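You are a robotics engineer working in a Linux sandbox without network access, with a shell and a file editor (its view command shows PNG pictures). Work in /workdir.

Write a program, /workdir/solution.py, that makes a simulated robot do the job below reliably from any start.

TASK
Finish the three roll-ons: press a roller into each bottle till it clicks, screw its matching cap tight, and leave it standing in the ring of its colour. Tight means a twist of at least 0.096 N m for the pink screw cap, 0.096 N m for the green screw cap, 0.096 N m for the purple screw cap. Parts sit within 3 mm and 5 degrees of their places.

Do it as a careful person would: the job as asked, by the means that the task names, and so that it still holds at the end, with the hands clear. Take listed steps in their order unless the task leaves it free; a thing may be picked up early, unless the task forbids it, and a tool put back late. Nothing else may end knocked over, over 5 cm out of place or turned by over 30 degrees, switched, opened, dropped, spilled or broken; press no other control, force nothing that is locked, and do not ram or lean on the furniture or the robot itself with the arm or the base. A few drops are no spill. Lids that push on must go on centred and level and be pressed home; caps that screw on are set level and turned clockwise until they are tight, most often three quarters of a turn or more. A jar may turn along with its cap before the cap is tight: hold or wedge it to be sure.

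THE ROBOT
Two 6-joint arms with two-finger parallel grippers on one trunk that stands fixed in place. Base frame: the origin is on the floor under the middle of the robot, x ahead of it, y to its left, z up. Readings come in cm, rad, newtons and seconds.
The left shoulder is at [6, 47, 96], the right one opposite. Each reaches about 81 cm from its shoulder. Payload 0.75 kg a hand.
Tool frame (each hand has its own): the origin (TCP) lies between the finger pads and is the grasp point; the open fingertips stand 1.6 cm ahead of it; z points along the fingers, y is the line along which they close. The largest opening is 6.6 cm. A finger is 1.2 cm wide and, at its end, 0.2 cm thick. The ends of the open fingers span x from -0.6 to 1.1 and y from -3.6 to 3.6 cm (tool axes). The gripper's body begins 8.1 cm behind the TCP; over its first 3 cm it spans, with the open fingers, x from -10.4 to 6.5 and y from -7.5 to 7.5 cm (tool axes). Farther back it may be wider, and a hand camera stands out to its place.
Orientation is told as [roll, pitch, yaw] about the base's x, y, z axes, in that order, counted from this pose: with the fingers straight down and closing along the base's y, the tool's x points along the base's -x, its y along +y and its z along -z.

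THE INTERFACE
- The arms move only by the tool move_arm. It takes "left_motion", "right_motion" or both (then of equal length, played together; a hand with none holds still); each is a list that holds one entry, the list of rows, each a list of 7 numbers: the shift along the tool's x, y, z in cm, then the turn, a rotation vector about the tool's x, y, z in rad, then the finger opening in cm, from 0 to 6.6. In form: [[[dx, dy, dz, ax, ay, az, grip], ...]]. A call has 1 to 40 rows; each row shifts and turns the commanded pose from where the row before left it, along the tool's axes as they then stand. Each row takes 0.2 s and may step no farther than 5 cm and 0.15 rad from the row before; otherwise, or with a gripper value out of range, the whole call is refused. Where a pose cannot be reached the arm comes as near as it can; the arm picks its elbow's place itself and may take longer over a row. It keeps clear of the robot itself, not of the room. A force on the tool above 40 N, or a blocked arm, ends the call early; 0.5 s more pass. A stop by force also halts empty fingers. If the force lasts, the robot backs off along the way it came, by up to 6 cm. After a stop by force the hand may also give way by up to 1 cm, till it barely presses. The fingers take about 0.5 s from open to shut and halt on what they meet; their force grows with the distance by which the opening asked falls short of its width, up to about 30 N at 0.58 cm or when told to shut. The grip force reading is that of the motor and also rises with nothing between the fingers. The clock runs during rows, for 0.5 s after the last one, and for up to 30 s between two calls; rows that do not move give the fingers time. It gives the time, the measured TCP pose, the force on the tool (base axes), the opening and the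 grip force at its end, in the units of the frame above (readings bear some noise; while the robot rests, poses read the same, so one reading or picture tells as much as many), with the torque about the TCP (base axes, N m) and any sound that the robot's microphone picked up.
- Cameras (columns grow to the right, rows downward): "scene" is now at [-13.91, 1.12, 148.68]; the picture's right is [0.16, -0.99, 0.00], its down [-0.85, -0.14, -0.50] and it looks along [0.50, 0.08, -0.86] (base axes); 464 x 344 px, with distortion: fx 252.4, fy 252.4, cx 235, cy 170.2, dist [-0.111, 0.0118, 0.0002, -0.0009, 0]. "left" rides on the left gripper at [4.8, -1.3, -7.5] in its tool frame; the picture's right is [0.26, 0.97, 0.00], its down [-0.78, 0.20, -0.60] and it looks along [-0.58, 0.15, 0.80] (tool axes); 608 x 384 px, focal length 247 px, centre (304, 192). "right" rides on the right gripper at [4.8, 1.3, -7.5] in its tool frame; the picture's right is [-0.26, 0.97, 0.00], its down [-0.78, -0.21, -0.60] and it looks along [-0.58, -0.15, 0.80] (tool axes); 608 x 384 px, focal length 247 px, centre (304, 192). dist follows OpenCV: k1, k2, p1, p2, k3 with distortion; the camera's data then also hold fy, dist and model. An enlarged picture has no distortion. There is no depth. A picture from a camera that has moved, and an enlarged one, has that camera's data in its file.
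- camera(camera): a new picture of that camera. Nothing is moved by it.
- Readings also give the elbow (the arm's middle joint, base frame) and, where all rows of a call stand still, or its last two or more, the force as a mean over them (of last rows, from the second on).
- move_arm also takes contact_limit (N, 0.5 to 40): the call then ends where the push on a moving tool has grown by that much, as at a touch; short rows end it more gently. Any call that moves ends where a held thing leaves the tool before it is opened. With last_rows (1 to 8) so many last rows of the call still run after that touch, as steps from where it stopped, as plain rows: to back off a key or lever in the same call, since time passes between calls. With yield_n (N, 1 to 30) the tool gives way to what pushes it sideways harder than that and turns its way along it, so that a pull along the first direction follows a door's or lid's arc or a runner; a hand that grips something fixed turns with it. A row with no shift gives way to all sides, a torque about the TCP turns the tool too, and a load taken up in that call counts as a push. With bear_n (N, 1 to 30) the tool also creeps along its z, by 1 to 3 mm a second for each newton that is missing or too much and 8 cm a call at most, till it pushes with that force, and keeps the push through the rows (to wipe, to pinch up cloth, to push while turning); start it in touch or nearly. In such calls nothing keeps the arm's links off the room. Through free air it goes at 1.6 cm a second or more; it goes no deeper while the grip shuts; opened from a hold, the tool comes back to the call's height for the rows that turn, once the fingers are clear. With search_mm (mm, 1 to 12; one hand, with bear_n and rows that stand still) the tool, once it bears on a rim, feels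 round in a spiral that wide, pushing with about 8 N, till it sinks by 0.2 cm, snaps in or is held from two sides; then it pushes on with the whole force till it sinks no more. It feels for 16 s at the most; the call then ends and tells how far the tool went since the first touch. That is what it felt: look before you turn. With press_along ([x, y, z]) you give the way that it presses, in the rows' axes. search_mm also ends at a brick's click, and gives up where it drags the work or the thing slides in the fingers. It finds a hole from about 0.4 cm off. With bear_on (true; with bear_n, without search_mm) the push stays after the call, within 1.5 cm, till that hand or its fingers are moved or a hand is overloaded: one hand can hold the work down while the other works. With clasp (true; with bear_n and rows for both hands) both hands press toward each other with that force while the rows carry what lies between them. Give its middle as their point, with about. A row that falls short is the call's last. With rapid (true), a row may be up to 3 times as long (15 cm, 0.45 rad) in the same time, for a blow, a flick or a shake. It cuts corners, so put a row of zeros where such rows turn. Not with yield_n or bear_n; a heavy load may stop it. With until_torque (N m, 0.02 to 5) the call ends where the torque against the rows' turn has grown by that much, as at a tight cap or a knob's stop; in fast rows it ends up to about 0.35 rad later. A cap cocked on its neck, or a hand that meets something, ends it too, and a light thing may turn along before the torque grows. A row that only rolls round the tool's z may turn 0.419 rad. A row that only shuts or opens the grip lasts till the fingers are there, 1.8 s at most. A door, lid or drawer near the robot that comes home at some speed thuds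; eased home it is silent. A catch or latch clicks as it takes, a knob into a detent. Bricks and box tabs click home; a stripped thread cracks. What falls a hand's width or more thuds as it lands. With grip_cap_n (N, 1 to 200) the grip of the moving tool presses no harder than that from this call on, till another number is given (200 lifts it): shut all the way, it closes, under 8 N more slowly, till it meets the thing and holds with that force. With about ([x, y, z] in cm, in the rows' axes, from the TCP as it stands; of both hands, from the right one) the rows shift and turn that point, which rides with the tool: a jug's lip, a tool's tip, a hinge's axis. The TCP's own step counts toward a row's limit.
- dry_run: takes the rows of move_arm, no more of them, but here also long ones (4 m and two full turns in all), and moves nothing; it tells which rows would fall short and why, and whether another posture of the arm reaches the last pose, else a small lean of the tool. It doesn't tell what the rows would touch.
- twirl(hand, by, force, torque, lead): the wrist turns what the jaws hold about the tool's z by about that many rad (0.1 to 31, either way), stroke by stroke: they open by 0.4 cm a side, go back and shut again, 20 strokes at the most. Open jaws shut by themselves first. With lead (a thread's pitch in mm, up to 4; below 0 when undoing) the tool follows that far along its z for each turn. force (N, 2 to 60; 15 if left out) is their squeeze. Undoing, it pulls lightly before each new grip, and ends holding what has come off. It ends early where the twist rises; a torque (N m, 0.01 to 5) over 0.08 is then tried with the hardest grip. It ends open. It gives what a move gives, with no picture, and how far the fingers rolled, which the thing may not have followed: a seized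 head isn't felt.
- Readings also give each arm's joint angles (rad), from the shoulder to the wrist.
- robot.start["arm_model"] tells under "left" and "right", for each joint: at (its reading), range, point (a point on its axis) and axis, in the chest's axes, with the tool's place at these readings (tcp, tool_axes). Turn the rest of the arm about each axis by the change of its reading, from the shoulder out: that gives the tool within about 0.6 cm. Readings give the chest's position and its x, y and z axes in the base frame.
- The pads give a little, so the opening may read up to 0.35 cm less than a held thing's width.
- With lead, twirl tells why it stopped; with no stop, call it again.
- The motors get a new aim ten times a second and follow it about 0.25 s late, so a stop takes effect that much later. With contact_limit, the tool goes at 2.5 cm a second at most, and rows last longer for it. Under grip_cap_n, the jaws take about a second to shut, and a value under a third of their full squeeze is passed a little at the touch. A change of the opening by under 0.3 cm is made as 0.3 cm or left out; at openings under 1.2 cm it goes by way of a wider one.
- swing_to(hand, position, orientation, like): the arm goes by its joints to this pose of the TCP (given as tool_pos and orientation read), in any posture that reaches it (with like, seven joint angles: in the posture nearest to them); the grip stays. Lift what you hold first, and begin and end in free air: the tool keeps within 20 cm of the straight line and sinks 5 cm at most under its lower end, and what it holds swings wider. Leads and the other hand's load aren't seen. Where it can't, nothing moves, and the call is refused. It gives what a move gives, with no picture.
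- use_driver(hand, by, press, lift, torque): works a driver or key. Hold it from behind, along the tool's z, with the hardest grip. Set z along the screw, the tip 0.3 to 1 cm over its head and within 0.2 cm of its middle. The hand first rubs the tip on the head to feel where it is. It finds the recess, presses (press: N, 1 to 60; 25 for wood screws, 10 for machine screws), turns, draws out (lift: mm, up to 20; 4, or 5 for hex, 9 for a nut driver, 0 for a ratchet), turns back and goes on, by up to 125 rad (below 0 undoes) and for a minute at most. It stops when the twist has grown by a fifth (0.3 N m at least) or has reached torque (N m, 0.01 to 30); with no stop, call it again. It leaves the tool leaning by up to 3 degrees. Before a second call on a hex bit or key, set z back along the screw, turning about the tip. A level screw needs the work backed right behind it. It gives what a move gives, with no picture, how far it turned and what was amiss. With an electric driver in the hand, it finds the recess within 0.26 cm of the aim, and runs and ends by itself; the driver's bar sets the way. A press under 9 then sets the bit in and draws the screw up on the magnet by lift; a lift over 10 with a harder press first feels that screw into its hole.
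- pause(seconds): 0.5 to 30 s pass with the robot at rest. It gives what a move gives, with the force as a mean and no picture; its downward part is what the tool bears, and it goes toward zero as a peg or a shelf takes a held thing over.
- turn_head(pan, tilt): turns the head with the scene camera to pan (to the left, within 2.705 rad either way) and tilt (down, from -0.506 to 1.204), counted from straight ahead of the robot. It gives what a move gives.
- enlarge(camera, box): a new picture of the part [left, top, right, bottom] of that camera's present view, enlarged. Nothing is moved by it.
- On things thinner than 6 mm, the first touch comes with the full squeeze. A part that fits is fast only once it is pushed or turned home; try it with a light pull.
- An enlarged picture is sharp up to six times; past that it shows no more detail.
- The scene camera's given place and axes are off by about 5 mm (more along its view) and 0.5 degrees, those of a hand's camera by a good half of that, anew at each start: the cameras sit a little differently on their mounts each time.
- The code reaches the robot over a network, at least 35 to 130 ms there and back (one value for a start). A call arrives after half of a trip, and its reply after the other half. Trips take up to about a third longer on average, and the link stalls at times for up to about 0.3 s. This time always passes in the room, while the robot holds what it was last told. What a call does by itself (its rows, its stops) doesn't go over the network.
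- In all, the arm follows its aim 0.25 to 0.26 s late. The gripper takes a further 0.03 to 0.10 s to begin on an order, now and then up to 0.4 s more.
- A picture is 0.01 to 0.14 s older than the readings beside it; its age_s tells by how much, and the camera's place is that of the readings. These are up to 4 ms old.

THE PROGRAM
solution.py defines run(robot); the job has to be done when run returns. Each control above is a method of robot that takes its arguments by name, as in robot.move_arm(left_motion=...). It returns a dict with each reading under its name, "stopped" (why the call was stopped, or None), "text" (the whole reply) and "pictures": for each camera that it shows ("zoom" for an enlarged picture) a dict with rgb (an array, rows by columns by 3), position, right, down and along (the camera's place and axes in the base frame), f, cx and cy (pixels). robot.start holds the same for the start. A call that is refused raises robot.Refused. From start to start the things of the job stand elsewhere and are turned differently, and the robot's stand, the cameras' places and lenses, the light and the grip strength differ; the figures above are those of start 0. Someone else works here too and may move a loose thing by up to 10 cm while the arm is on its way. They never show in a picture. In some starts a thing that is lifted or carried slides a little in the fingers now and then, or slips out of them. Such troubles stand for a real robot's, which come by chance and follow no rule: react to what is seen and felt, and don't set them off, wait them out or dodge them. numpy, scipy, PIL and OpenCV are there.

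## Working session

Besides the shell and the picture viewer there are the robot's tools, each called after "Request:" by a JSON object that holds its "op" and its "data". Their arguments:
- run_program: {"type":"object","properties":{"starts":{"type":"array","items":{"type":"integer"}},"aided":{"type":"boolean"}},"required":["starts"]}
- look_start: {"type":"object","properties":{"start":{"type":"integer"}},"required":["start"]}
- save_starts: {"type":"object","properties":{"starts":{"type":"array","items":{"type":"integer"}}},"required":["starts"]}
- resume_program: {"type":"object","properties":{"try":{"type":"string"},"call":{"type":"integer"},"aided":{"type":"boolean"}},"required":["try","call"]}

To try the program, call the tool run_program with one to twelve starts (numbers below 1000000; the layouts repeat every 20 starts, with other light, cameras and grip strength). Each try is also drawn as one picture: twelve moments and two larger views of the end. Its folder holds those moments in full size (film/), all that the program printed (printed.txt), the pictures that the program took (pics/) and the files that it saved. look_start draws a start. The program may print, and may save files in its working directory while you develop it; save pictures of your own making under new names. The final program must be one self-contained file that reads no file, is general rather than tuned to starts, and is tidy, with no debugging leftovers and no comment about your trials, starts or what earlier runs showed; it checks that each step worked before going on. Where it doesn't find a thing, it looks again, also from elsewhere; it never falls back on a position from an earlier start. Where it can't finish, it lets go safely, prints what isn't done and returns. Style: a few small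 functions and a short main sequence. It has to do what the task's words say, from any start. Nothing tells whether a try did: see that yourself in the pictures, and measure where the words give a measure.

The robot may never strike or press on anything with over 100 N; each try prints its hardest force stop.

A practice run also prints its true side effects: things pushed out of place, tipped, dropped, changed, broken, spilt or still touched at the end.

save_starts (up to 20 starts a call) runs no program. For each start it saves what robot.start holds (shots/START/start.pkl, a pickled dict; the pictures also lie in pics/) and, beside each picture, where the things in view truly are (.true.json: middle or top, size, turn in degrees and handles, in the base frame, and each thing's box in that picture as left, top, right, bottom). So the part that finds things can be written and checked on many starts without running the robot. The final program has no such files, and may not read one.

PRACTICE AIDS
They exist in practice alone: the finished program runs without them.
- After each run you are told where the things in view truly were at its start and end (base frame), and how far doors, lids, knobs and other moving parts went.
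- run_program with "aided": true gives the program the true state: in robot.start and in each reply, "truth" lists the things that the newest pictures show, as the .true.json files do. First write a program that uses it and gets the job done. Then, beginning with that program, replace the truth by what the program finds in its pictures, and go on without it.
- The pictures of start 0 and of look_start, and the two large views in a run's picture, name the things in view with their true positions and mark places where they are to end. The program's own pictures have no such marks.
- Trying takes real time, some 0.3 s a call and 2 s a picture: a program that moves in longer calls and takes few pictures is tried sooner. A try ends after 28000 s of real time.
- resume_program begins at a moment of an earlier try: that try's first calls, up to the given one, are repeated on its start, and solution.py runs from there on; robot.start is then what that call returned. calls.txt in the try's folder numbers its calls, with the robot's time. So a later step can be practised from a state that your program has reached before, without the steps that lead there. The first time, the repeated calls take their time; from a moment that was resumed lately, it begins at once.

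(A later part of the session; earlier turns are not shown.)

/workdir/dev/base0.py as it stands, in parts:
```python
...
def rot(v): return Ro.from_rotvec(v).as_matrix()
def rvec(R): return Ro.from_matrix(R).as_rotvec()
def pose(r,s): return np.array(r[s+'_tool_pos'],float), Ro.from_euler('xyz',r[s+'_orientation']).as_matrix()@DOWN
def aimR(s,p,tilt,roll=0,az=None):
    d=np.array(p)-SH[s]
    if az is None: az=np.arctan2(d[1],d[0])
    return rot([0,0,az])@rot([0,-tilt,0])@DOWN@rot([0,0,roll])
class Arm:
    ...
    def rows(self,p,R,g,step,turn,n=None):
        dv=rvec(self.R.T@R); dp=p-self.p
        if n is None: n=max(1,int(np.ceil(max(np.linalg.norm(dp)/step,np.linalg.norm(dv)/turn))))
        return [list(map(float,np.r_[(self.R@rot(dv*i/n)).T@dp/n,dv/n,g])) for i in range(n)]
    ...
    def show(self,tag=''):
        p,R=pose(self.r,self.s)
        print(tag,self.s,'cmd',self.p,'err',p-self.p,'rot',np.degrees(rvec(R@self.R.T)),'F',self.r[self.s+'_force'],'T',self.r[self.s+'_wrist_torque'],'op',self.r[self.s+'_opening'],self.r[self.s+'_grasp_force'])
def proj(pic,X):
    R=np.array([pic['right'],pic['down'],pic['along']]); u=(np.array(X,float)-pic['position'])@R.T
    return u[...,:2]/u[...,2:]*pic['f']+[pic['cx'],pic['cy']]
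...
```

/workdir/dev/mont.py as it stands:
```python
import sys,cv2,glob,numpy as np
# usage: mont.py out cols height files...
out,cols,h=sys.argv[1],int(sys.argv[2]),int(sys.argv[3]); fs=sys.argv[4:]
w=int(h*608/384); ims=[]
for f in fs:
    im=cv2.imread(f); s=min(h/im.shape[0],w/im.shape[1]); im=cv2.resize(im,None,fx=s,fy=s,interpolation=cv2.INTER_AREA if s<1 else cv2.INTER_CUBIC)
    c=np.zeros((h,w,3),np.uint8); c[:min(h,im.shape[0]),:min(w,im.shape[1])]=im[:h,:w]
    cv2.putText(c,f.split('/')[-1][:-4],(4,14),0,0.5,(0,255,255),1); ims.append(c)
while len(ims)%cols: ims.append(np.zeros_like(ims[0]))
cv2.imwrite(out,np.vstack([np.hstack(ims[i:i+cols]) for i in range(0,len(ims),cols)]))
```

View /workdir/tmp/a.png

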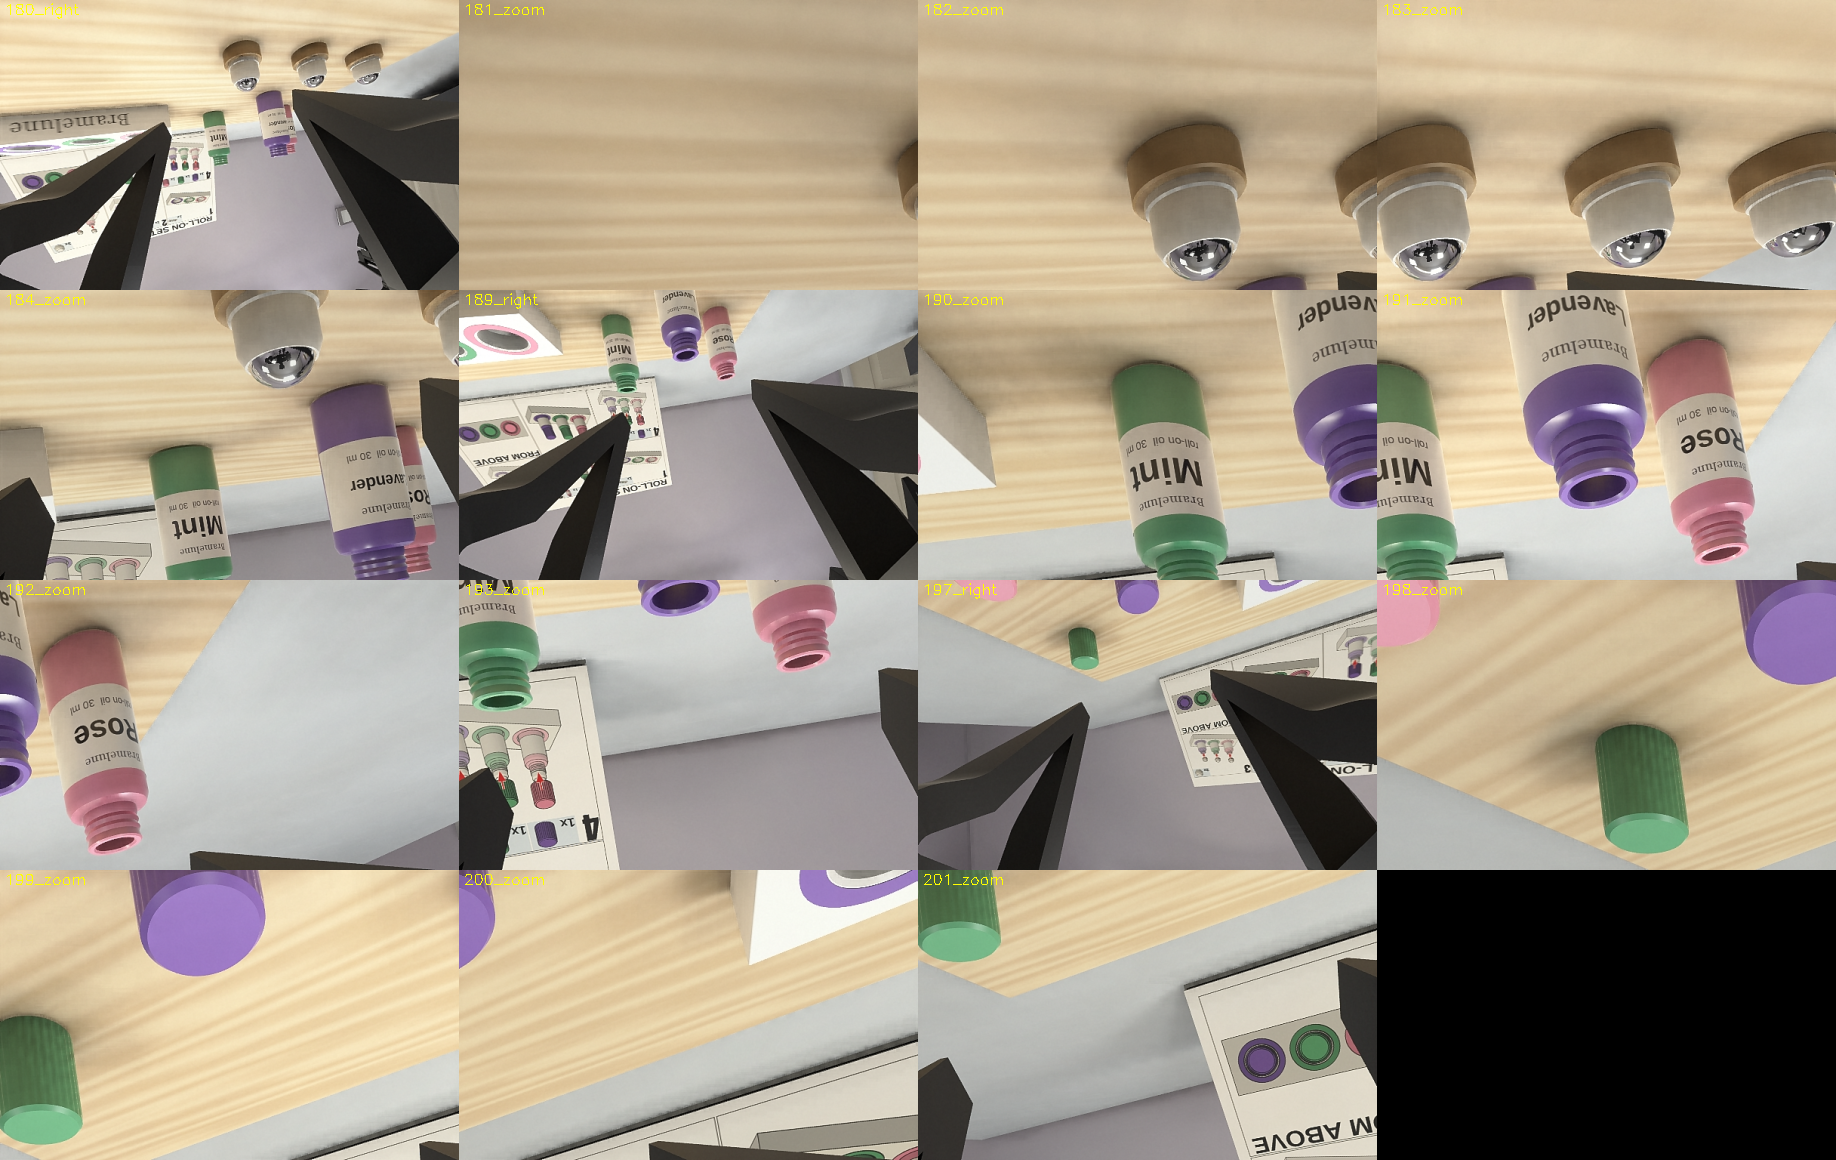

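```bash
cd /workdir; cat > dev/kin0.py <<'E'
class Kin:
    def __init__(self,m):
        k=[0,1,3,4,5,6]; self.k=k
        self.at=np.array(m['at'])[k]; self.pt=np.array(m['point'])[k]+[0,0,96.]; ax=np.array(m['axis'])[k]; self.ax=ax/np.linalg.norm(ax,axis=1)[:,None]
        self.tcp=np.array(m['tcp'])+[0,0,96.]; self.R0=Ro.from_matrix(np.array(m['tool_axes']).T).as_matrix(); self.rng=np.array(m['range'])[k]
    def fk(self,q):
        R=np.eye(3); t=np.zeros(3); A=[];P=[]
        for i in range(6):
            A.append(R@self.ax[i]); P.append(R@self.pt[i]+t)
            Ri=rot(self.ax[i]*(q[i]-self.at[i])); t=t+R@(self.pt[i]-Ri@self.pt[i]); R=R@Ri
        p=R@self.tcp+t; A=np.array(A);P=np.array(P)
        return p,R@self.R0,np.vstack([np.cross(A,p-P).T,A.T])
    def ik(self,p,R,q):
        q=np.array(q,float)
        for _ in range(30):
            p1,R1,J=self.fk(q); e=np.r_[p-p1,20*rvec(R@R1.T)]; J=J*np.array([1,1,1,20,20,20])[:,None]
            if np.abs(e).max()<1e-4: break
            d=np.linalg.solve(J.T@J+0.01*np.eye(6),J.T@e); q+=d*min(1,0.3/np.abs(d).max())
        return q
E
cat > tmp/id.py <<'E'
exec(open('dev/base0.py').read()); exec(open('dev/kin0.py').read())
import sys
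am,st,log=pickle.load(open(sys.argv[1],'rb'))
K={s:Kin(am[s]) for s in am}
np.set_printoptions(precision=3)
D=[]
for i,(tag,s,p,R,r) in enumerate(log):
    k=K[s]; q=np.array(r[s+'_joint angles'])[k.k]; pm,Rm=pose(r,s)
    pf,Rf,J=k.fk(q); qm=k.ik(pm,Rm,q); qc=k.ik(p,R,q)
    J=J*np.array([.01,.01,.01,1,1,1])[:,None]
    tau=J.T@np.r_[r[s+'_force'],r[s+'_wrist_torque']]
    D.append((s,q,qm,qc,tau,pm-pf))
    if i%49<16: print(tag,s[0],'fkerr',np.round(pm-pf,2),'dq',np.round(1000*(qc-qm)).astype(int),'tau',np.round(tau,2), np.round(q,2) if i%49==0 else '')
for a,b in [(0,49),(49,98),(98,147)]:
    e=np.array([d[3]-d[2] for d in D[a:b]]); t=np.array([d[4] for d in D[a:b]])
    for j in range(6):
        c=np.polyfit(e[:,j],t[:,j],1); print(a,j,'k',c.round(2),'res',np.std(t[:,j]-np.polyval(c,e[:,j])).round(3),'range',np.percentile(e[:,j],[3,15,50,85,97]).round(4))
E
python3 tmp/id.py runs/004_start0/log.pkl
```

```text
big l fkerr [-0.02 -0.04 -0.05] dq [-2 10 -1 -3 -9 -5] tau [0.22 0.42 2.05 0.06 1.52 0.01] [0.86 0.59 1.16 0.   1.4  0.  ]
mv l fkerr [-0.01 -0.01 -0.03] dq [ 4  2 -3 -5 -1  9] tau [-0.13  0.49  1.68 -0.    1.11  0.  ] 
wait l fkerr [-0.01 -0.02  0.02] dq [ 4  1  3 -5 -5  6] tau [ 0.4   0.53  1.94  0.19  1.33 -0.02] 
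mv l fkerr [-0.04 -0.03 -0.06] dq [  0 -13  17  -3 -12   0] tau [ 0.02 -1.   -1.74  0.01 -0.93 -0.01] 
mv l fkerr [ 0.03 -0.04 -0.  ] dq [  3 -31  15  -2 -12   0] tau [-0.01 -0.29 -2.2   0.01 -1.61 -0.01] 
mv l fkerr [-0.03 -0.01 -0.02] dq [  1 -32  12  -7  -9   1] tau [ 0.36 -0.48 -2.43  0.15 -1.7   0.04] 
mv l fkerr [0.03 0.03 0.02] dq [ -3  14 -13   5  -1  -5] tau [0.52 0.6  2.06 0.18 1.55 0.  ] 
mv l fkerr [-0.03 -0.02  0.04] dq [ 5  8  0 -4 -2  6] tau [-0.15  0.03  1.08 -0.14  0.8  -0.03] 
wait l fkerr [-0.04 -0.03  0.03] dq [ 5  8  0 -4 -1  6] tau [-0.09 -0.08  0.99 -0.11  0.77 -0.02] 
mv l fkerr [-0.03  0.01 -0.04] dq [ 4  3  0 -5 -1  8] tau [-0.43  0.51  1.24 -0.12  0.73 -0.02] 
mv l fkerr [ 0.02 -0.    0.02] dq [-3  7 -4  0  1  0] tau [-0.13  0.97  2.45 -0.08  1.51 -0.03] 
mv l fkerr [-0.   -0.   -0.03] dq [ -3 -11  -6   4  -1  -3] tau [ 0.52  1.29  1.74  0.11  0.77 -0.03] 
mv l fkerr [-0.01  0.05 -0.05] dq [  5 -28   4  -8  -5   7] tau [-0.26 -0.63 -2.73 -0.05 -1.89  0.  ] 
mv l fkerr [-0.02 -0.02 -0.  ] dq [  2 -27  -5  -3   0   4] tau [-0.45  1.91  1.1  -0.18 -0.12 -0.01] 
wait l fkerr [-0.03 -0.02 -0.04] dq [  2 -27  -1  -3  -4   3] tau [-0.31  0.94  0.28 -0.13 -0.28  0.01] 
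mv l fkerr [ 0.02 -0.01 -0.  ] dq [ -1 -30   3  -2  -7   4] tau [ 0.11  0.62 -0.43  0.04 -0.56  0.03] 
big l fkerr [-0.03 -0.04  0.03] dq [ 1  4  8 -5 -6 10] tau [-0.22  1.26  2.74 -0.11  2.41 -0.04] [ 0.76  0.86  0.67  0.    1.61 -0.01]
mv l fkerr [-0.03 -0.01 -0.05] dq [-19  12 -14  27  27  -5] tau [0.18 0.46 1.13 0.02 1.49 0.04] 
wait l fkerr [-0.02  0.03 -0.08] dq [-18   4   0  25  19  -4] tau [ 0.04  0.78  1.16 -0.05  1.3   0.07] 
mv l fkerr [-0.01 -0.02  0.03] dq [ -18   70 -212   31  127    0] tau [-0.42 -1.44 -2.92 -0.08 -2.52  0.03] 
mv l fkerr [-0.02  0.   -0.03] dq [ -14  160 -354   24  198   10] tau [ 0.58  0.95  1.61  0.2   1.28 -0.02] 
mv l fkerr [ 0.02 -0.01 -0.  ] dq [ -17   73 -214   22  125   -1] tau [-0.21 -0.73 -2.57  0.   -2.57  0.04] 
mv l fkerr [ 0.   -0.01  0.03] dq [-11   9 -96  21  72 -11] tau [-0.04 -0.72 -2.78 -0.01 -2.16  0.03] 
mv l fkerr [-0.05 -0.04 -0.01] dq [ -18   27 -110   28   72  -19] tau [ 0.21  0.88  0.64  0.06  0.16 -0.  ] 
wait l fkerr [-0.   -0.02  0.04] dq [ -18   28 -111   28   73  -19] tau [ 0.34  0.59  0.43  0.1   0.11 -0.  ] 
mv l fkerr [0.01 0.01 0.01] dq [ -12   50 -128   25   87  -18] tau [-0.6   1.16  1.94 -0.14  1.14 -0.02] 
mv l fkerr [-0.02  0.04  0.02] dq [ -13   51 -112   30   70  -19] tau [-0.7   0.78  1.32 -0.19  0.92 -0.01] 
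mv l fkerr [-0.   -0.01 -0.03] dq [ -13   15 -105   33   83   -2] tau [-0.14 -0.47 -2.79 -0.07 -2.41 -0.05] 
mv l fkerr [-0.02 -0.05  0.01] dq [-13   7 -90  24  70  -6] tau [-0.38 -0.97 -2.91 -0.11 -2.   -0.03] 
mv l fkerr [-0.04 -0.01 -0.02] dq [-19   6 -88  32  67 -15] tau [ 0.13  0.08 -2.22  0.06 -1.86  0.  ] 
wait l fkerr [ 0.03  0.02 -0.02] dq [-19   7 -88  32  66 -14] tau [-0.42 -0.76 -2.42 -0.13 -1.67  0.  ] 
mv l fkerr [ 0.01  0.03 -0.  ] dq [-17  10 -93  30  71 -14] tau [ 0.2   0.16 -2.09  0.06 -1.79  0.  ] 
big r fkerr [-0.02 -0.03 -0.08] dq [  1   2 -19  47  -9 -32] tau [ 0.07  0.03  1.71 -0.02  0.9  -0.03] [ 0.7   0.48  1.58 -0.05  0.3   0.03]
mv r fkerr [-0.01 -0.01  0.05] dq [  1   0 -21  36   0 -26] tau [-0.32  0.49  2.03  0.03  1.06 -0.02] 
wait r fkerr [-0.02  0.03  0.02] dq [  0  -1 -18  50  -2 -36] tau [-0.7  -0.28  1.33  0.01  0.86  0.03] 
mv r fkerr [ 0.02 -0.04 -0.05] dq [ -1 -34   8  34  -9 -22] tau [ 0.35  0.08 -1.17 -0.02 -0.64  0.  ] 
mv r fkerr [-0.02  0.02 -0.01] dq [ -3 -40   1  37  -1 -27] tau [ 0.37  0.99 -1.14 -0.02 -0.84 -0.02] 
mv r fkerr [-0.03 -0.03 -0.  ] dq [ -4 -46   1  63  -8 -53] tau [ 1.08  1.04 -1.25  0.08 -0.82  0.05] 
mv r fkerr [-0.06  0.09  0.03] dq [ -6 -25 -22  44   9 -30] tau [-0.16  2.02  2.26  0.    0.91  0.02] 
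mv r fkerr [-0.05  0.07  0.01] dq [  0 -18 -19  39   6 -27] tau [ 0.45  1.01  1.95  0.03  0.86 -0.02] 
wait r fkerr [ 0.05 -0.01  0.03] dq [ -1 -18 -13  39  -5 -28] tau [0.18 1.36 2.13 0.04 0.91 0.02] 
mv r fkerr [ 0.01 -0.03  0.02] dq [  1   0 -22  29   6 -10] tau [-0.97  0.77  2.56 -0.07  1.28  0.03] 
mv r fkerr [-0.04  0.   -0.05] dq [ -1  -5 -14  37   1 -15] tau [-0.09  0.52  2.54 -0.01  1.3  -0.02] 
mv r fkerr [0.03 0.   0.03] dq [ -2 -45   5  70  -6 -59] tau [ 0.03  0.33 -1.82 -0.02 -0.92 -0.04] 
mv r fkerr [-0.02 -0.02 -0.11] dq [ -2 -22   8  55 -14 -39] tau [-0.17 -0.18 -1.21  0.02 -0.52  0.03] 
mv r fkerr [ 0.01  0.   -0.03] dq [  2 -28   1  24  -1  -2] tau [ 0.4   0.28 -0.3  -0.   -0.25 -0.03] 
wait r fkerr [-0.01  0.01 -0.05] dq [ -1 -28   0  63   0 -48] tau [-0.58  0.42 -0.53 -0.03 -0.32  0.02] 
mv r fkerr [-0.03 -0.02 -0.07] dq [ -3 -28  -5  66   7 -49] tau [-0.34  0.62 -0.39 -0.05 -0.34 -0.02] 
0 0 k [-34.58   0.08] res 0.296 range [-0.003 -0.001  0.002  0.005  0.006]
0 1 k [5.5  0.06] res 0.71 range [-0.035 -0.034 -0.004  0.009  0.014]
0 2 k [-178.57    0.5 ] res 1.048 range [-0.009 -0.005  0.005  0.014  0.017]
0 3 k [5.74 0.01] res 0.103 range [-0.009 -0.005 -0.003  0.     0.003]
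0 4 k [119.35   0.4 ] res 1.079 range [-0.016 -0.011 -0.005 -0.     0.005]
0 5 k [-1.52  0.  ] res 0.023 range [-0.004 -0.001  0.004  0.009  0.012]
49 0 k [-16.24  -0.32] res 0.303 range [-0.022 -0.021 -0.018 -0.013 -0.011]
49 1 k [ 8.16 -0.07] res 0.915 range [0.005 0.009 0.05  0.099 0.135]
49 2 k [-4.18 -0.51] res 2.102 range [-0.332 -0.216 -0.124 -0.09  -0.006]
49 3 k [ 1.6  -0.05] res 0.11 range [0.021 0.024 0.028 0.031 0.033]
49 4 k [ 2.43 -0.22] res 1.66 range [0.022 0.067 0.086 0.13  0.189]
49 5 k [-0.19 -0.  ] res 0.024 range [-0.026 -0.021 -0.017 -0.006  0.005]
98 0 k [-36.31  -0.11] res 0.368 range [-0.006 -0.004 -0.001  0.001  0.003]
98 1 k [-16.6    0.25] res 0.61 range [-0.045 -0.042 -0.025 -0.005  0.   ]
98 2 k [-150.89   -0.44] res 0.761 range [-0.021 -0.015 -0.008  0.005  0.009]
98 3 k [ 0.41 -0.02] res 0.03 range [0.024 0.032 0.044 0.063 0.074]
98 4 k [37.47  0.23] res 0.785 range [-0.01  -0.008 -0.002  0.003  0.008]
98 5 k [0.57 0.02] res 0.027 range [-0.059 -0.051 -0.03  -0.017 -0.007]
```

```bash
cd /workdir
python3 - <<'E'
import cv2,numpy as np,pickle
a=cv2.imread('runs/004_start0/pics/191_zoom.png')[::-1,::-1]; b=cv2.imread('runs/004_start0/pics/182_zoom.png')[::-1,::-1]
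a=cv2.resize(a[:330,100:430],None,fx=2,fy=2,interpolation=cv2.INTER_CUBIC); b=cv2.resize(b[:220,140:360],None,fx=3,fy=3,interpolation=cv2.INTER_CUBIC)
acc={}
for c in ['left','right']:
    m=np.zeros((384,608))
    for i in range(20):
        im=pickle.load(open(f'shots/{i}/start.pkl','rb'))['pictures'][c]['rgb']
        g=cv2.GaussianBlur(im.max(2),(0,0),1); m+=cv2.Canny((g<65).astype(np.uint8)*255,50,100)>0
    acc[c]=cv2.cvtColor((255-np.minimum(m*110,255)).astype(np.uint8),cv2.COLOR_GRAY2BGR)
top=np.hstack([a,b]); bot=np.hstack([acc['left'],acc['right'],np.zeros((384,top.shape[1]-1216,3),np.uint8)])
cv2.imwrite('tmp/a.png',np.vstack([top,bot]))
E
```

```text
(no output)
```

View /workdir/tmp/a.png

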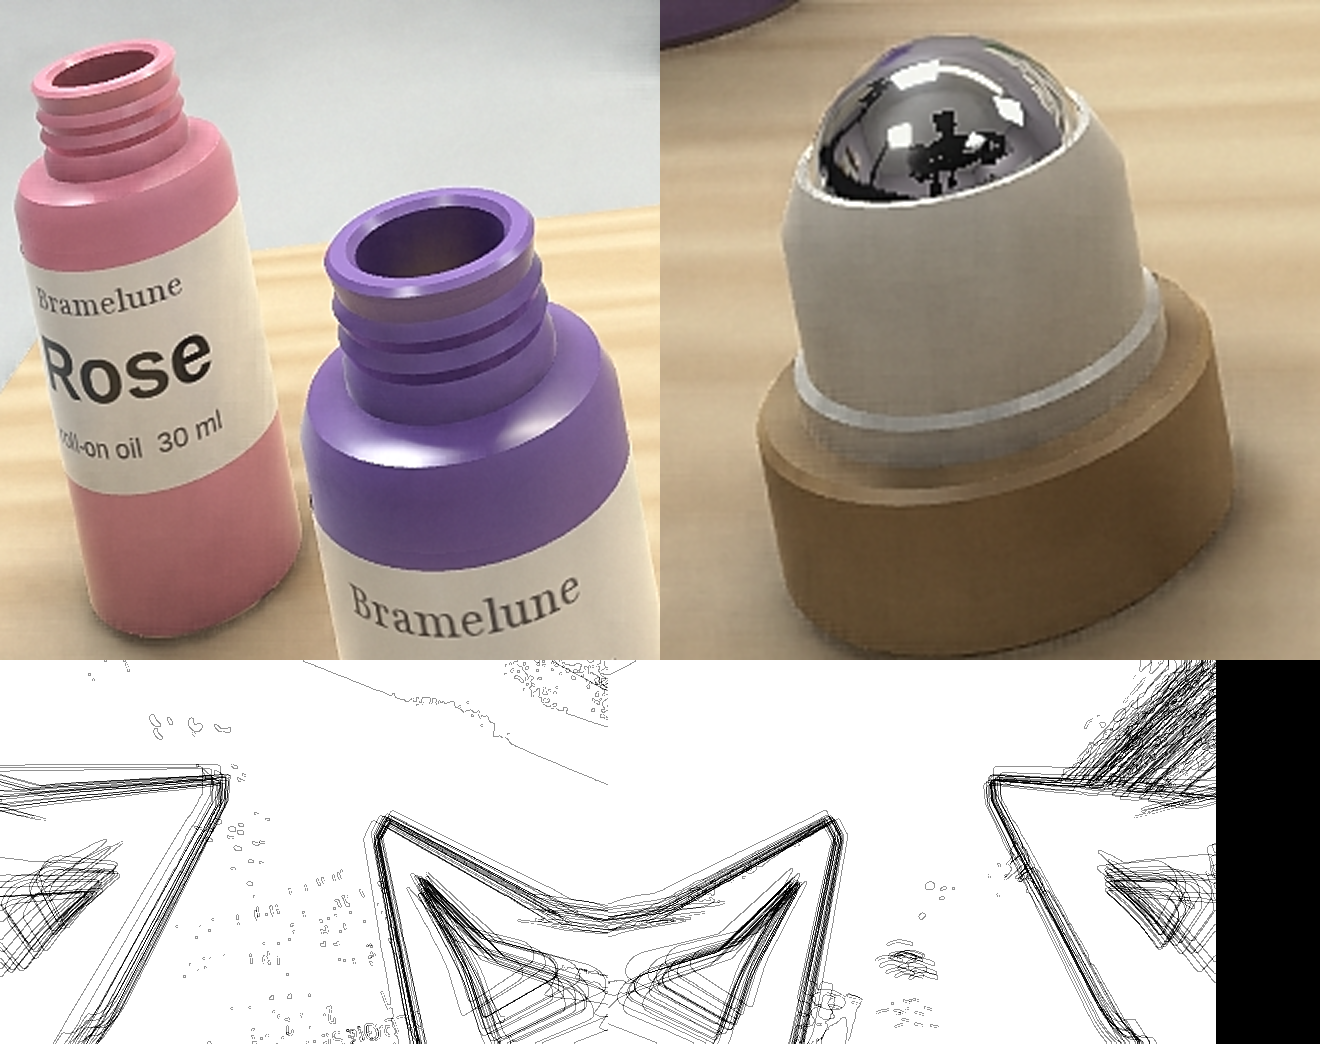

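```bash
cd /workdir; cat > dev/jarm0.py <<'E'
KEYS=('time_s','left_','right_','chest','head','left joints','right joints')
def extra(r): return ' | '.join(l for l in r['text'].split('\n') if not l.startswith(KEYS))
class JArm(Arm):
    def __init__(self,robot,s):
        Arm.__init__(self,robot,s); self.k=Kin(robot.start['arm_model'][s]); self.qc=self.k.ik(self.p,self.R,self.qread())
    def qread(self): return np.array(self.r[self.s+'_joint angles'])[self.k.k]
    def qm(self): return self.k.ik(*pose(self.r,self.s),self.qread())
    def goq(self,q,g=None,rate=0.06,wait=0,**kw):
        g=self.g if g is None else g; q=np.array(q,float)
        n=max(1,int(np.ceil(np.abs((q-self.qc)*[1,1,1,.6,.6,.5]).max()/rate))); rows=[]
        for i in range(1,n+1):
            p,R,_=self.k.fk(self.qc+(q-self.qc)*i/n); rows+=self.rows(p,R,g,4.9,0.149); self.p,self.R=p,R
        rows+=[[0,0,0,0,0,0,float(g)]]*wait
        for i in range(0,len(rows),40):
            self.r=self.robot.move_arm(**{self.s+'_motion':[rows[i:i+40]]},**kw)
            if extra(self.r): print('TEXT',extra(self.r))
        self.qc=q; self.g=g; return self.r
    def solve(self,p,tilt,roll=0,az=None):
        R=aimR(self.s,p,tilt,roll,az); q=self.qc.copy(); q[3]=0; q[5]=roll; q=self.k.ik(np.array(p,float),R,q)
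        e=np.linalg.norm(self.k.fk(q)[0]-p)
        if e>0.05: print('IK miss',e)
        return q
E
cat > dev/e3.py <<'E'
def run(robot):
    L=JArm(robot,'left'); Rr=JArm(robot,'right'); log=[]
    def rec(A,tag): log.append((tag,A.s,A.qc.copy(),A.qm(),A.qread(),A.r[A.s+'_force'],A.r[A.s+'_wrist_torque']))
    Rr.goq(Rr.solve([36,-30,100],0.4))
    r=robot.dry_run(right_motion=[[[0,0,5,0,0,0,6.6],[-60,0,0,0,0,0,6.6]]]); print(r['text'], list(r.keys()))
    for A,t,tilt in [(L,[39.5,8.2,90],0)]:
        q0=A.solve(t,tilt); A.goq(q0); rec(A,'big')
        for amp,n in [(0.003,14),(-0.003,28),(0.003,14),(0.0007,10)]:
            for k in range(n):
                A.goq(A.qc+amp*np.array([.3,1,-.7,.5,.7,.5])); rec(A,'r')
    L.goq(L.solve([30,35,102],0))
    pickle.dump(log,open('log.pkl','wb'))
    def shots(X,z):
        for x in X:
            pic=robot.camera(camera='right')['pictures']['right'] if x is X[0] else pic
            u=proj(pic,x); w=304/z; u=np.clip(u,[w,w*.63],[607-w,383-w*.63])
            robot.enlarge(camera='right',box=[int(v) for v in (u[0]-w,u[1]-w*.63,u[0]+w,u[1]+w*.63)])
    for t,tilt,X,z in [([37.0,3.5,81.],0.95,[[39.5,8.2,81],[39.5,8.2,77]],3),([44,-1,79],0.95,[[48.2,8.3,79],[52.7,-0.3,77]],2.5),([60,-21,78],0.95,[[64,-19.2,76.6]],3)]:
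        t=np.array(t); Rr.goq(Rr.solve([t[0],t[1],92],tilt)); Rr.goq(Rr.solve(t,tilt)); Rr.show(); print(Rr.qread()); shots(X,z); Rr.goq(Rr.solve([t[0],t[1],92],tilt))
    p,R=pose(Rr.r,'right'); r=robot.swing_to(hand='right',position=list(p+[0,0,1]),orientation=Rr.r['right_orientation']); print(extra(r),r['time_s']-Rr.r['time_s'],pose(r,'right')[0]-p)
    r=robot.swing_to(hand='right',position=list(p),orientation=Rr.r['right_orientation']); print(extra(r),r['time_s']-Rr.r['time_s'],pose(r,'right')[0]-p)
E
cat dev/base0.py dev/kin0.py dev/jarm0.py dev/e3.py > solution.py
```

```text
(no output)
```

Request:
{"op": "run_program", "data": {"starts": [0]}}

```text
start 0: the program ran to its end; ended at 84 s after 89 calls; force stops 0; side effects: none; picture: runs/005_start0/film.png
truly, at the start (base frame, cm): counter stand middle [56.5, -4.4, 76.2], turned -47.0 degrees; rose bottle middle [40.4, 16.8, 78.7], turned -47.0 degrees; mint bottle middle [48.2, 8.3, 78.7], turned -47.0 degrees; lavender bottle middle [39.5, 8.2, 78.7], turned -47.0 degrees; roller middle [30.0, 5.2, 76.4], turned -47.0 degrees; pink screw cap middle [64.0, -28.1, 76.6], turned -47.0 degrees; roller middle [33.7, 1.1, 76.4], turned -47.0 degrees; green screw cap middle [73.4, -22.8, 76.6], turned -47.0 degrees; roller middle [37.5, -2.9, 76.4], turned -47.0 degrees; purple screw cap middle [64.0, -19.2, 76.6], turned -47.0 degrees; roll-on kit board middle [53.9, -6.8, 74.9], turned -47.0 degrees
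truly, at the end (base frame, cm): counter stand middle [56.5, -4.4, 76.2], turned -47.0 degrees; rose bottle middle [40.4, 16.8, 78.7], turned -47.0 degrees; mint bottle middle [48.2, 8.3, 78.7], turned -47.0 degrees; lavender bottle middle [39.5, 8.2, 78.7], turned -47.0 degrees; roller middle [30.0, 5.2, 76.4], turned -47.0 degrees; pink screw cap middle [64.0, -28.1, 76.6], turned -47.0 degrees; roller middle [33.7, 1.1, 76.4], turned -47.0 degrees; green screw cap middle [73.4, -22.8, 76.6], turned -47.0 degrees; roller middle [37.5, -2.9, 76.4], turned -47.0 degrees; purple screw cap middle [64.0, -19.2, 76.6], turned -47.0 degrees; roll-on kit board middle [53.9, -6.8, 74.9], turned -47.0 degrees; roll-on leaflet middle [81.0, 14.6, 87.3], turned -48.0 degrees
right hand would fall short: row 2 (row 2: the arm is stretched; short by 32.9 cm and 0.0 rad; no clear posture reaches the last pose from here) ['stopped', 'text', 'right hand would fall short', 'pictures']
 right cmd [37.   3.5 81. ] err [ 0.34 -0.38 -0.4 ] rot [-0.95 -0.37  0.13] F [2.5, 2.1, 1.1] T [-0.12, 0.02, 0.0] op 6.6 0.0
[ 1.01  0.69  1.75 -0.   -0.24 -0.02]
TEXT right hand out of reach, approached as far as the arm can: row 5 (row 5: the arm can't take that pose from this posture; short by 1.0 cm and 0.0 rad)
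 right cmd [44. -1. 79.] err [ 0.09 -0.6  -1.54] rot [-1.35 -0.22  0.37] F [-2.5, -1.7, 2.8] T [-0.05, 0.12, 0.01] op 6.6 0.1
[ 0.87  0.77  1.72 -0.01 -0.29 -0.02]
 right cmd [ 60. -21.  78.] err [-0.23 -0.32 -1.57] rot [-1.24  0.67  0.17] F [-4.4, -1.2, 2.6] T [-0.04, 0.14, 0.03] op 6.6 0.0
[ 0.45  0.81  1.7   0.01 -0.29 -0.03]
 0.9000000000000057 [-0.32 -0.2  -0.37]
 1.7999999999999972 [-0.14 -0.09 -0.5 ]
```

```bash
cd /workdir; python3 - <<'E'
import pickle,numpy as np
import cv2
log=pickle.load(open('runs/005_start0/log.pkl','rb'))
qc=np.array([l[2] for l in log]); qm=np.array([l[3] for l in log])
W=420;H=300; im=np.full((2*H,3*W,3),255,np.uint8)
for j in range(6):
    x=(qc[:,j]-qc[0,j])*1000; y=(qm[:,j]-qc[0,j])*1000; s=130/max(np.abs(x).max(),np.abs(y).max())
    o=np.array([j%3*W+W/2,j//3*H+H/2]); P=(o+np.c_[x,-y]*s).astype(np.int32)
    cv2.line(im,tuple((o+[-140,140]).astype(int)),tuple((o+[140,-140]).astype(int)),(200,200,200)); cv2.polylines(im,[P],False,(200,0,0))
    for p in P: cv2.circle(im,tuple(p),2,(0,0,200),-1)
    cv2.putText(im,f'j{j} half={130/s:.0f} mrad',(j%3*W+5,j//3*H+15),0,.5,(0,0,0))
cv2.imwrite('tmp/b.png',im)
np.set_printoptions(linewidth=250,precision=1,suppress=True)
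for j in range(6): print(j,((qm[24:,j]-qm[0,j])*1000))
E
python3 dev/mont.py tmp/a.png 3 384 $(ls runs/005_start0/pics/*.png | grep -v /000_)
```

```text
0 [  3.7   3.6   2.6   1.3  -0.2  -1.3  -2.7  -3.2  -3.7  -3.9  -5.9  -7.5  -7.6  -8.6  -8.9 -11.5 -12.3 -14.7 -15.1 -15.4 -15.3 -15.6 -15.6 -15.5 -13.  -12.8  -9.5  -7.6  -7.6  -7.6  -7.   -6.1  -5.   -4.6  -5.4  -5.4  -5.3  -5.3  -4.8  -3.2  -3.
  -2.9  -2.5]
1 [42.  42.  42.1 40.6 41.1 40.9 39.9 38.3 37.7 27.  25.5 25.5 22.5 18.4 17.2 16.1  4.3  4.5  1.7  1.9  2.1  1.6  0.6  0.6  1.5  0.3 -0.3  0.9 -0.4  0.   0.3  0.4  1.2  1.   4.2  4.7  5.   5.   6.8  6.5  7.7  7.4  8.1]
2 [-18.3 -11.4 -11.6  -9.6  -6.1  -5.9  -5.6  -5.2  -4.8   5.    4.9   3.9   5.1   7.8   8.3   8.5  23.9  22.4  25.   23.6  23.7  24.7  26.1  25.1  20.7  21.8  20.9  16.6  11.7  10.6   9.8   4.8   3.8   3.3   0.9  -0.   -0.5  -0.5  -2.   -2.6  -4.2
  -3.8  -3.6]
3 [  5.4   2.2   2.2   2.2   2.2   2.2  -3.3  -4.3  -4.3  -5.3  -5.3  -5.3 -11.5 -11.5 -15.6 -15.6 -16.4 -16.5 -21.6 -21.6 -21.5 -14.2 -12.3 -12.3 -10.3 -10.3 -11.4 -11.4  -7.2  -7.2  -7.2  -2.1  -2.1  -2.1  -0.   -0.   -0.   -0.   -0.   -0.   -0.
  -0.   -0. ]
4 [  1.2  -6.6  -6.5  -7.  -10.1 -10.  -13.3 -13.1 -11.9 -23.1 -23.5 -22.4 -23.7 -26.4 -28.7 -27.9 -44.5 -39.2 -41.2 -40.  -41.3 -43.7 -39.  -38.  -32.4 -34.3 -29.7 -26.7 -23.4 -22.7 -22.1 -15.2 -14.9 -19.4 -13.1 -12.7 -12.5 -12.5 -11.8 -12.  -10.5
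 -10.6 -11.5]
5 [  0.5  -0.9   0.1  -1.2  -0.7  -1.8 -11.  -11.2 -11.7 -11.6 -13.6 -15.2 -15.7 -14.7 -20.9 -23.6 -23.9 -24.3 -28.4 -28.7 -28.6 -29.8 -30.4 -30.2 -21.4 -19.1 -17.6 -15.8 -15.9 -15.9 -15.2 -10.6  -9.5  -9.1 -10.4 -10.4 -10.3 -10.3 -11.8 -10.2 -10.
  -9.9 -11.5]
```

View /workdir/tmp/b.png

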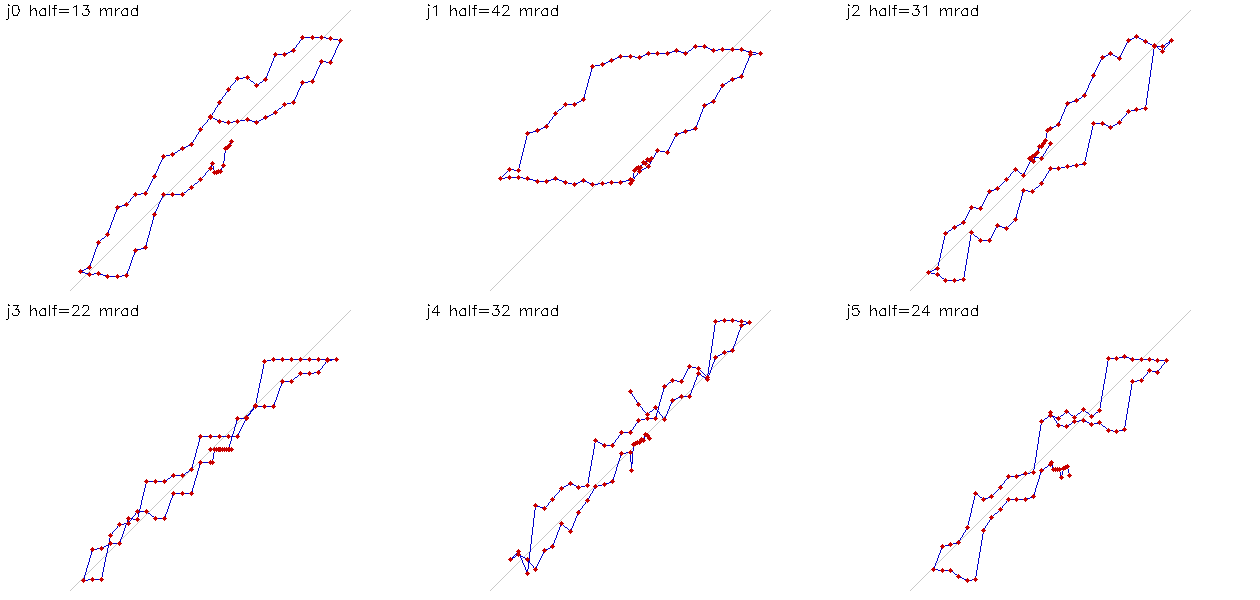

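View /workdir/tmp/a.png

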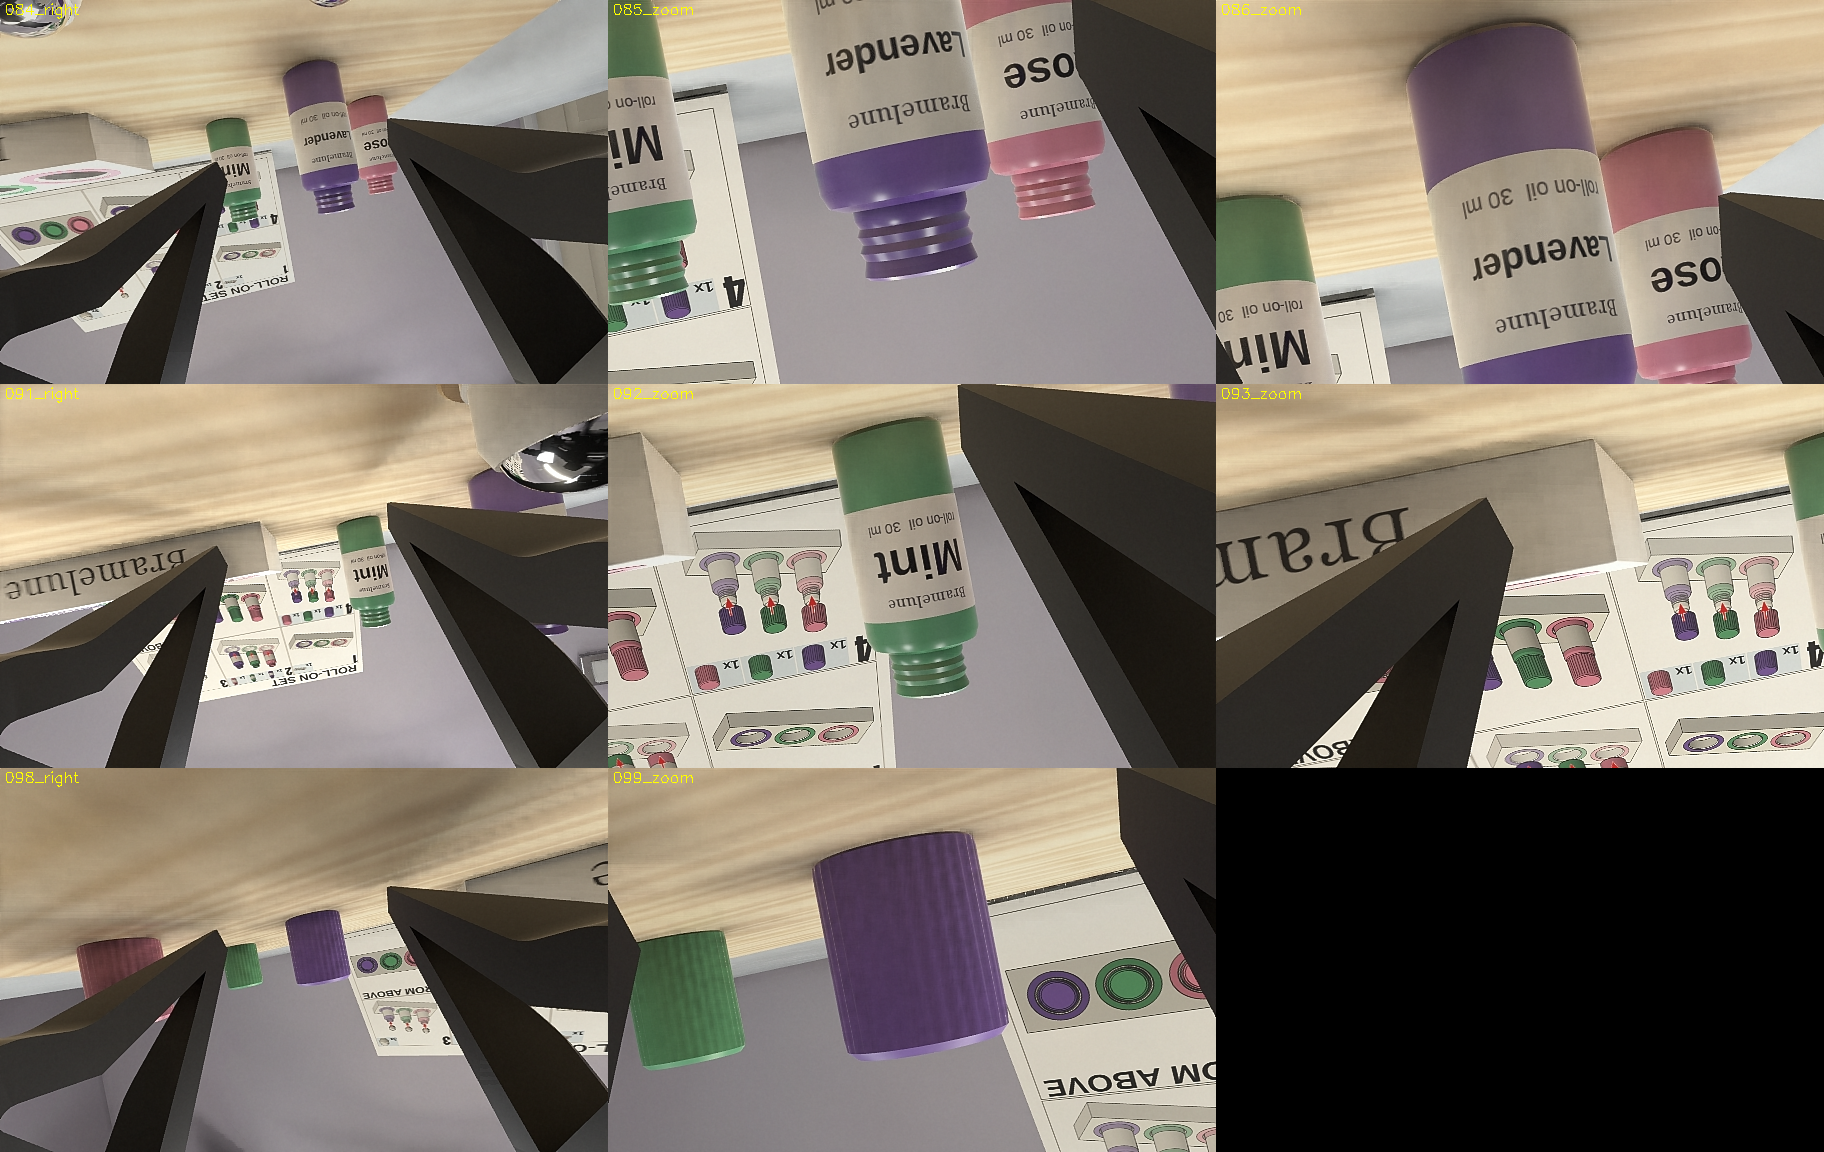

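```bash
cd /workdir
cat > tmp/reach.py <<'E'
import numpy as np
def js(r,z,t):
    wr=r-19.98*np.sin(t); wz=z+19.98*np.cos(t)-96; d=np.hypot(wr,wz); a,b=30.587,30.0
    if d>a+b: return '   --    '
    fore=np.arctan2(wz,wr)-np.arccos((d*d+b*b-a*a)/(2*d*b))
    return f'{(np.pi/2-t)+fore:5.2f}/{a+b-d:3.1f}'.rjust(9)[:10]
ts=[0,.2,.3,.4,.5,.6,.7,.8,.9,1.0,1.1,1.2]
print(' '*22,' '.join(f'{t:9.1f}' for t in ts))
for n,r,z in [('pink cap',61,77.5),('purple cap',64.3,77.5),('green cap',71.6,77.5),('R lav',64.6,84),('R mint',69.6,84),('R rose',72.5,84),('R lav body',64.6,79.5),('R mint body',69.6,79.5),('R rose body',72.5,79.5),('R ring',66,80),('L ring pink',66.5,84),('L ring green',72,84),('L ring purple',77.6,84),('L rose',45.8,85),('L lav',51.3,85),('L mint',57.3,85),('L mint hi',57.3,90),('L roller3',59,77.5),('L roller3 hi',59,85)]:
    print(f'{n:14s}{r:5.1f}{z:5.0f}',' '.join(js(r,z,t) for t in ts))
E
python3 tmp/reach.py
```

```text
                             0.0       0.2       0.3       0.4       0.5       0.6       0.7       0.8       0.9       1.0       1.1       1.2
pink cap       61.0   78    --      1.04/3.5  0.85/5.5  0.67/7.4  0.49/9.2  0.32/10.8  0.15/12.4 -0.02/13.7 -0.19/14.8 -0.35/15.7 -0.51/16.4 -0.66/16.7
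purple cap     64.3   78    --      1.30/0.2  1.01/2.2  0.80/4.1  0.61/5.9  0.42/7.5  0.25/9.1  0.08/10.4 -0.09/11.6 -0.25/12.5 -0.41/13.1 -0.56/13.5
green cap      71.6   78    --        --        --        --        --      0.85/0.2  0.57/1.8  0.36/3.1  0.18/4.3  0.01/5.3 -0.16/6.0 -0.31/6.4
R lav          64.6   84    --        --      1.17/1.5  0.94/3.4  0.75/5.3  0.56/7.1  0.38/8.8  0.21/10.3  0.04/11.6 -0.12/12.8 -0.29/13.7 -0.44/14.4
R mint         69.6   84    --        --        --        --      1.06/0.3  0.78/2.1  0.57/3.8  0.38/5.3  0.20/6.6  0.03/7.8 -0.13/8.7 -0.29/9.4
R rose         72.5   84    --        --        --        --        --        --      0.75/0.9  0.52/2.4  0.32/3.7  0.14/4.9 -0.03/5.8 -0.19/6.5
R lav body     64.6   80    --        --      1.07/1.8  0.85/3.7  0.65/5.6  0.47/7.3  0.29/8.8  0.12/10.3 -0.04/11.5 -0.21/12.5 -0.37/13.2 -0.52/13.7
R mint body    69.6   80    --        --        --        --      0.95/0.6  0.69/2.3  0.49/3.8  0.30/5.3  0.12/6.5 -0.04/7.5 -0.21/8.3 -0.36/8.8
R rose body    72.5   80    --        --        --        --        --        --      0.67/0.9  0.44/2.4  0.25/3.6  0.07/4.6 -0.09/5.4 -0.25/5.9
R ring         66.0   80    --        --      1.20/0.4  0.93/2.3  0.72/4.1  0.53/5.9  0.35/7.5  0.18/8.9  0.01/10.1 -0.16/11.1 -0.32/11.9 -0.47/12.4
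L ring pink    66.5   84    --        --        --      1.05/1.5  0.83/3.4  0.63/5.2  0.45/6.9  0.27/8.4  0.10/9.7 -0.07/10.9 -0.23/11.8 -0.39/12.5
L ring green   72.0   84    --        --        --        --        --        --      0.71/1.4  0.49/2.9  0.30/4.2  0.12/5.4 -0.05/6.3 -0.21/7.0
L ring purple  77.6   84    --        --        --        --        --        --        --        --        --        --      0.27/0.7  0.07/1.4
L rose         45.8   85  1.06/13.9  0.77/17.9  0.63/19.9  0.47/21.9  0.32/23.8  0.16/25.6 -0.01/27.4 -0.17/29.0 -0.35/30.4 -0.53/31.6 -0.71/32.5 -0.89/33.2
L lav          51.3   85  1.20/8.5  0.89/12.5  0.73/14.5  0.58/16.4  0.42/18.4  0.26/20.2  0.09/21.9 -0.08/23.5 -0.24/24.9 -0.41/26.1 -0.59/27.0 -0.76/27.7
L mint         57.3   85  1.43/2.6  1.06/6.6  0.88/8.6  0.71/10.5  0.55/12.4  0.38/14.2  0.22/16.0  0.05/17.5 -0.12/18.9 -0.28/20.1 -0.45/21.0 -0.61/21.7
L mint hi      57.3   90  1.58/1.6  1.18/5.6  1.01/7.6  0.84/9.5  0.67/11.5  0.51/13.4  0.34/15.2  0.18/16.9  0.01/18.4 -0.15/19.8 -0.32/21.0 -0.49/21.9
L roller3      59.0   78  1.37/1.6  0.95/5.5  0.77/7.5  0.60/9.4  0.43/11.2  0.26/12.8  0.09/14.3 -0.08/15.7 -0.24/16.8 -0.40/17.7 -0.56/18.3 -0.72/18.7
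L roller3 hi   59.0   85  1.55/0.9  1.12/4.9  0.94/6.9  0.76/8.8  0.59/10.7  0.42/12.6  0.25/14.3  0.09/15.8 -0.08/17.2 -0.24/18.4 -0.41/19.3 -0.57/20.0
```

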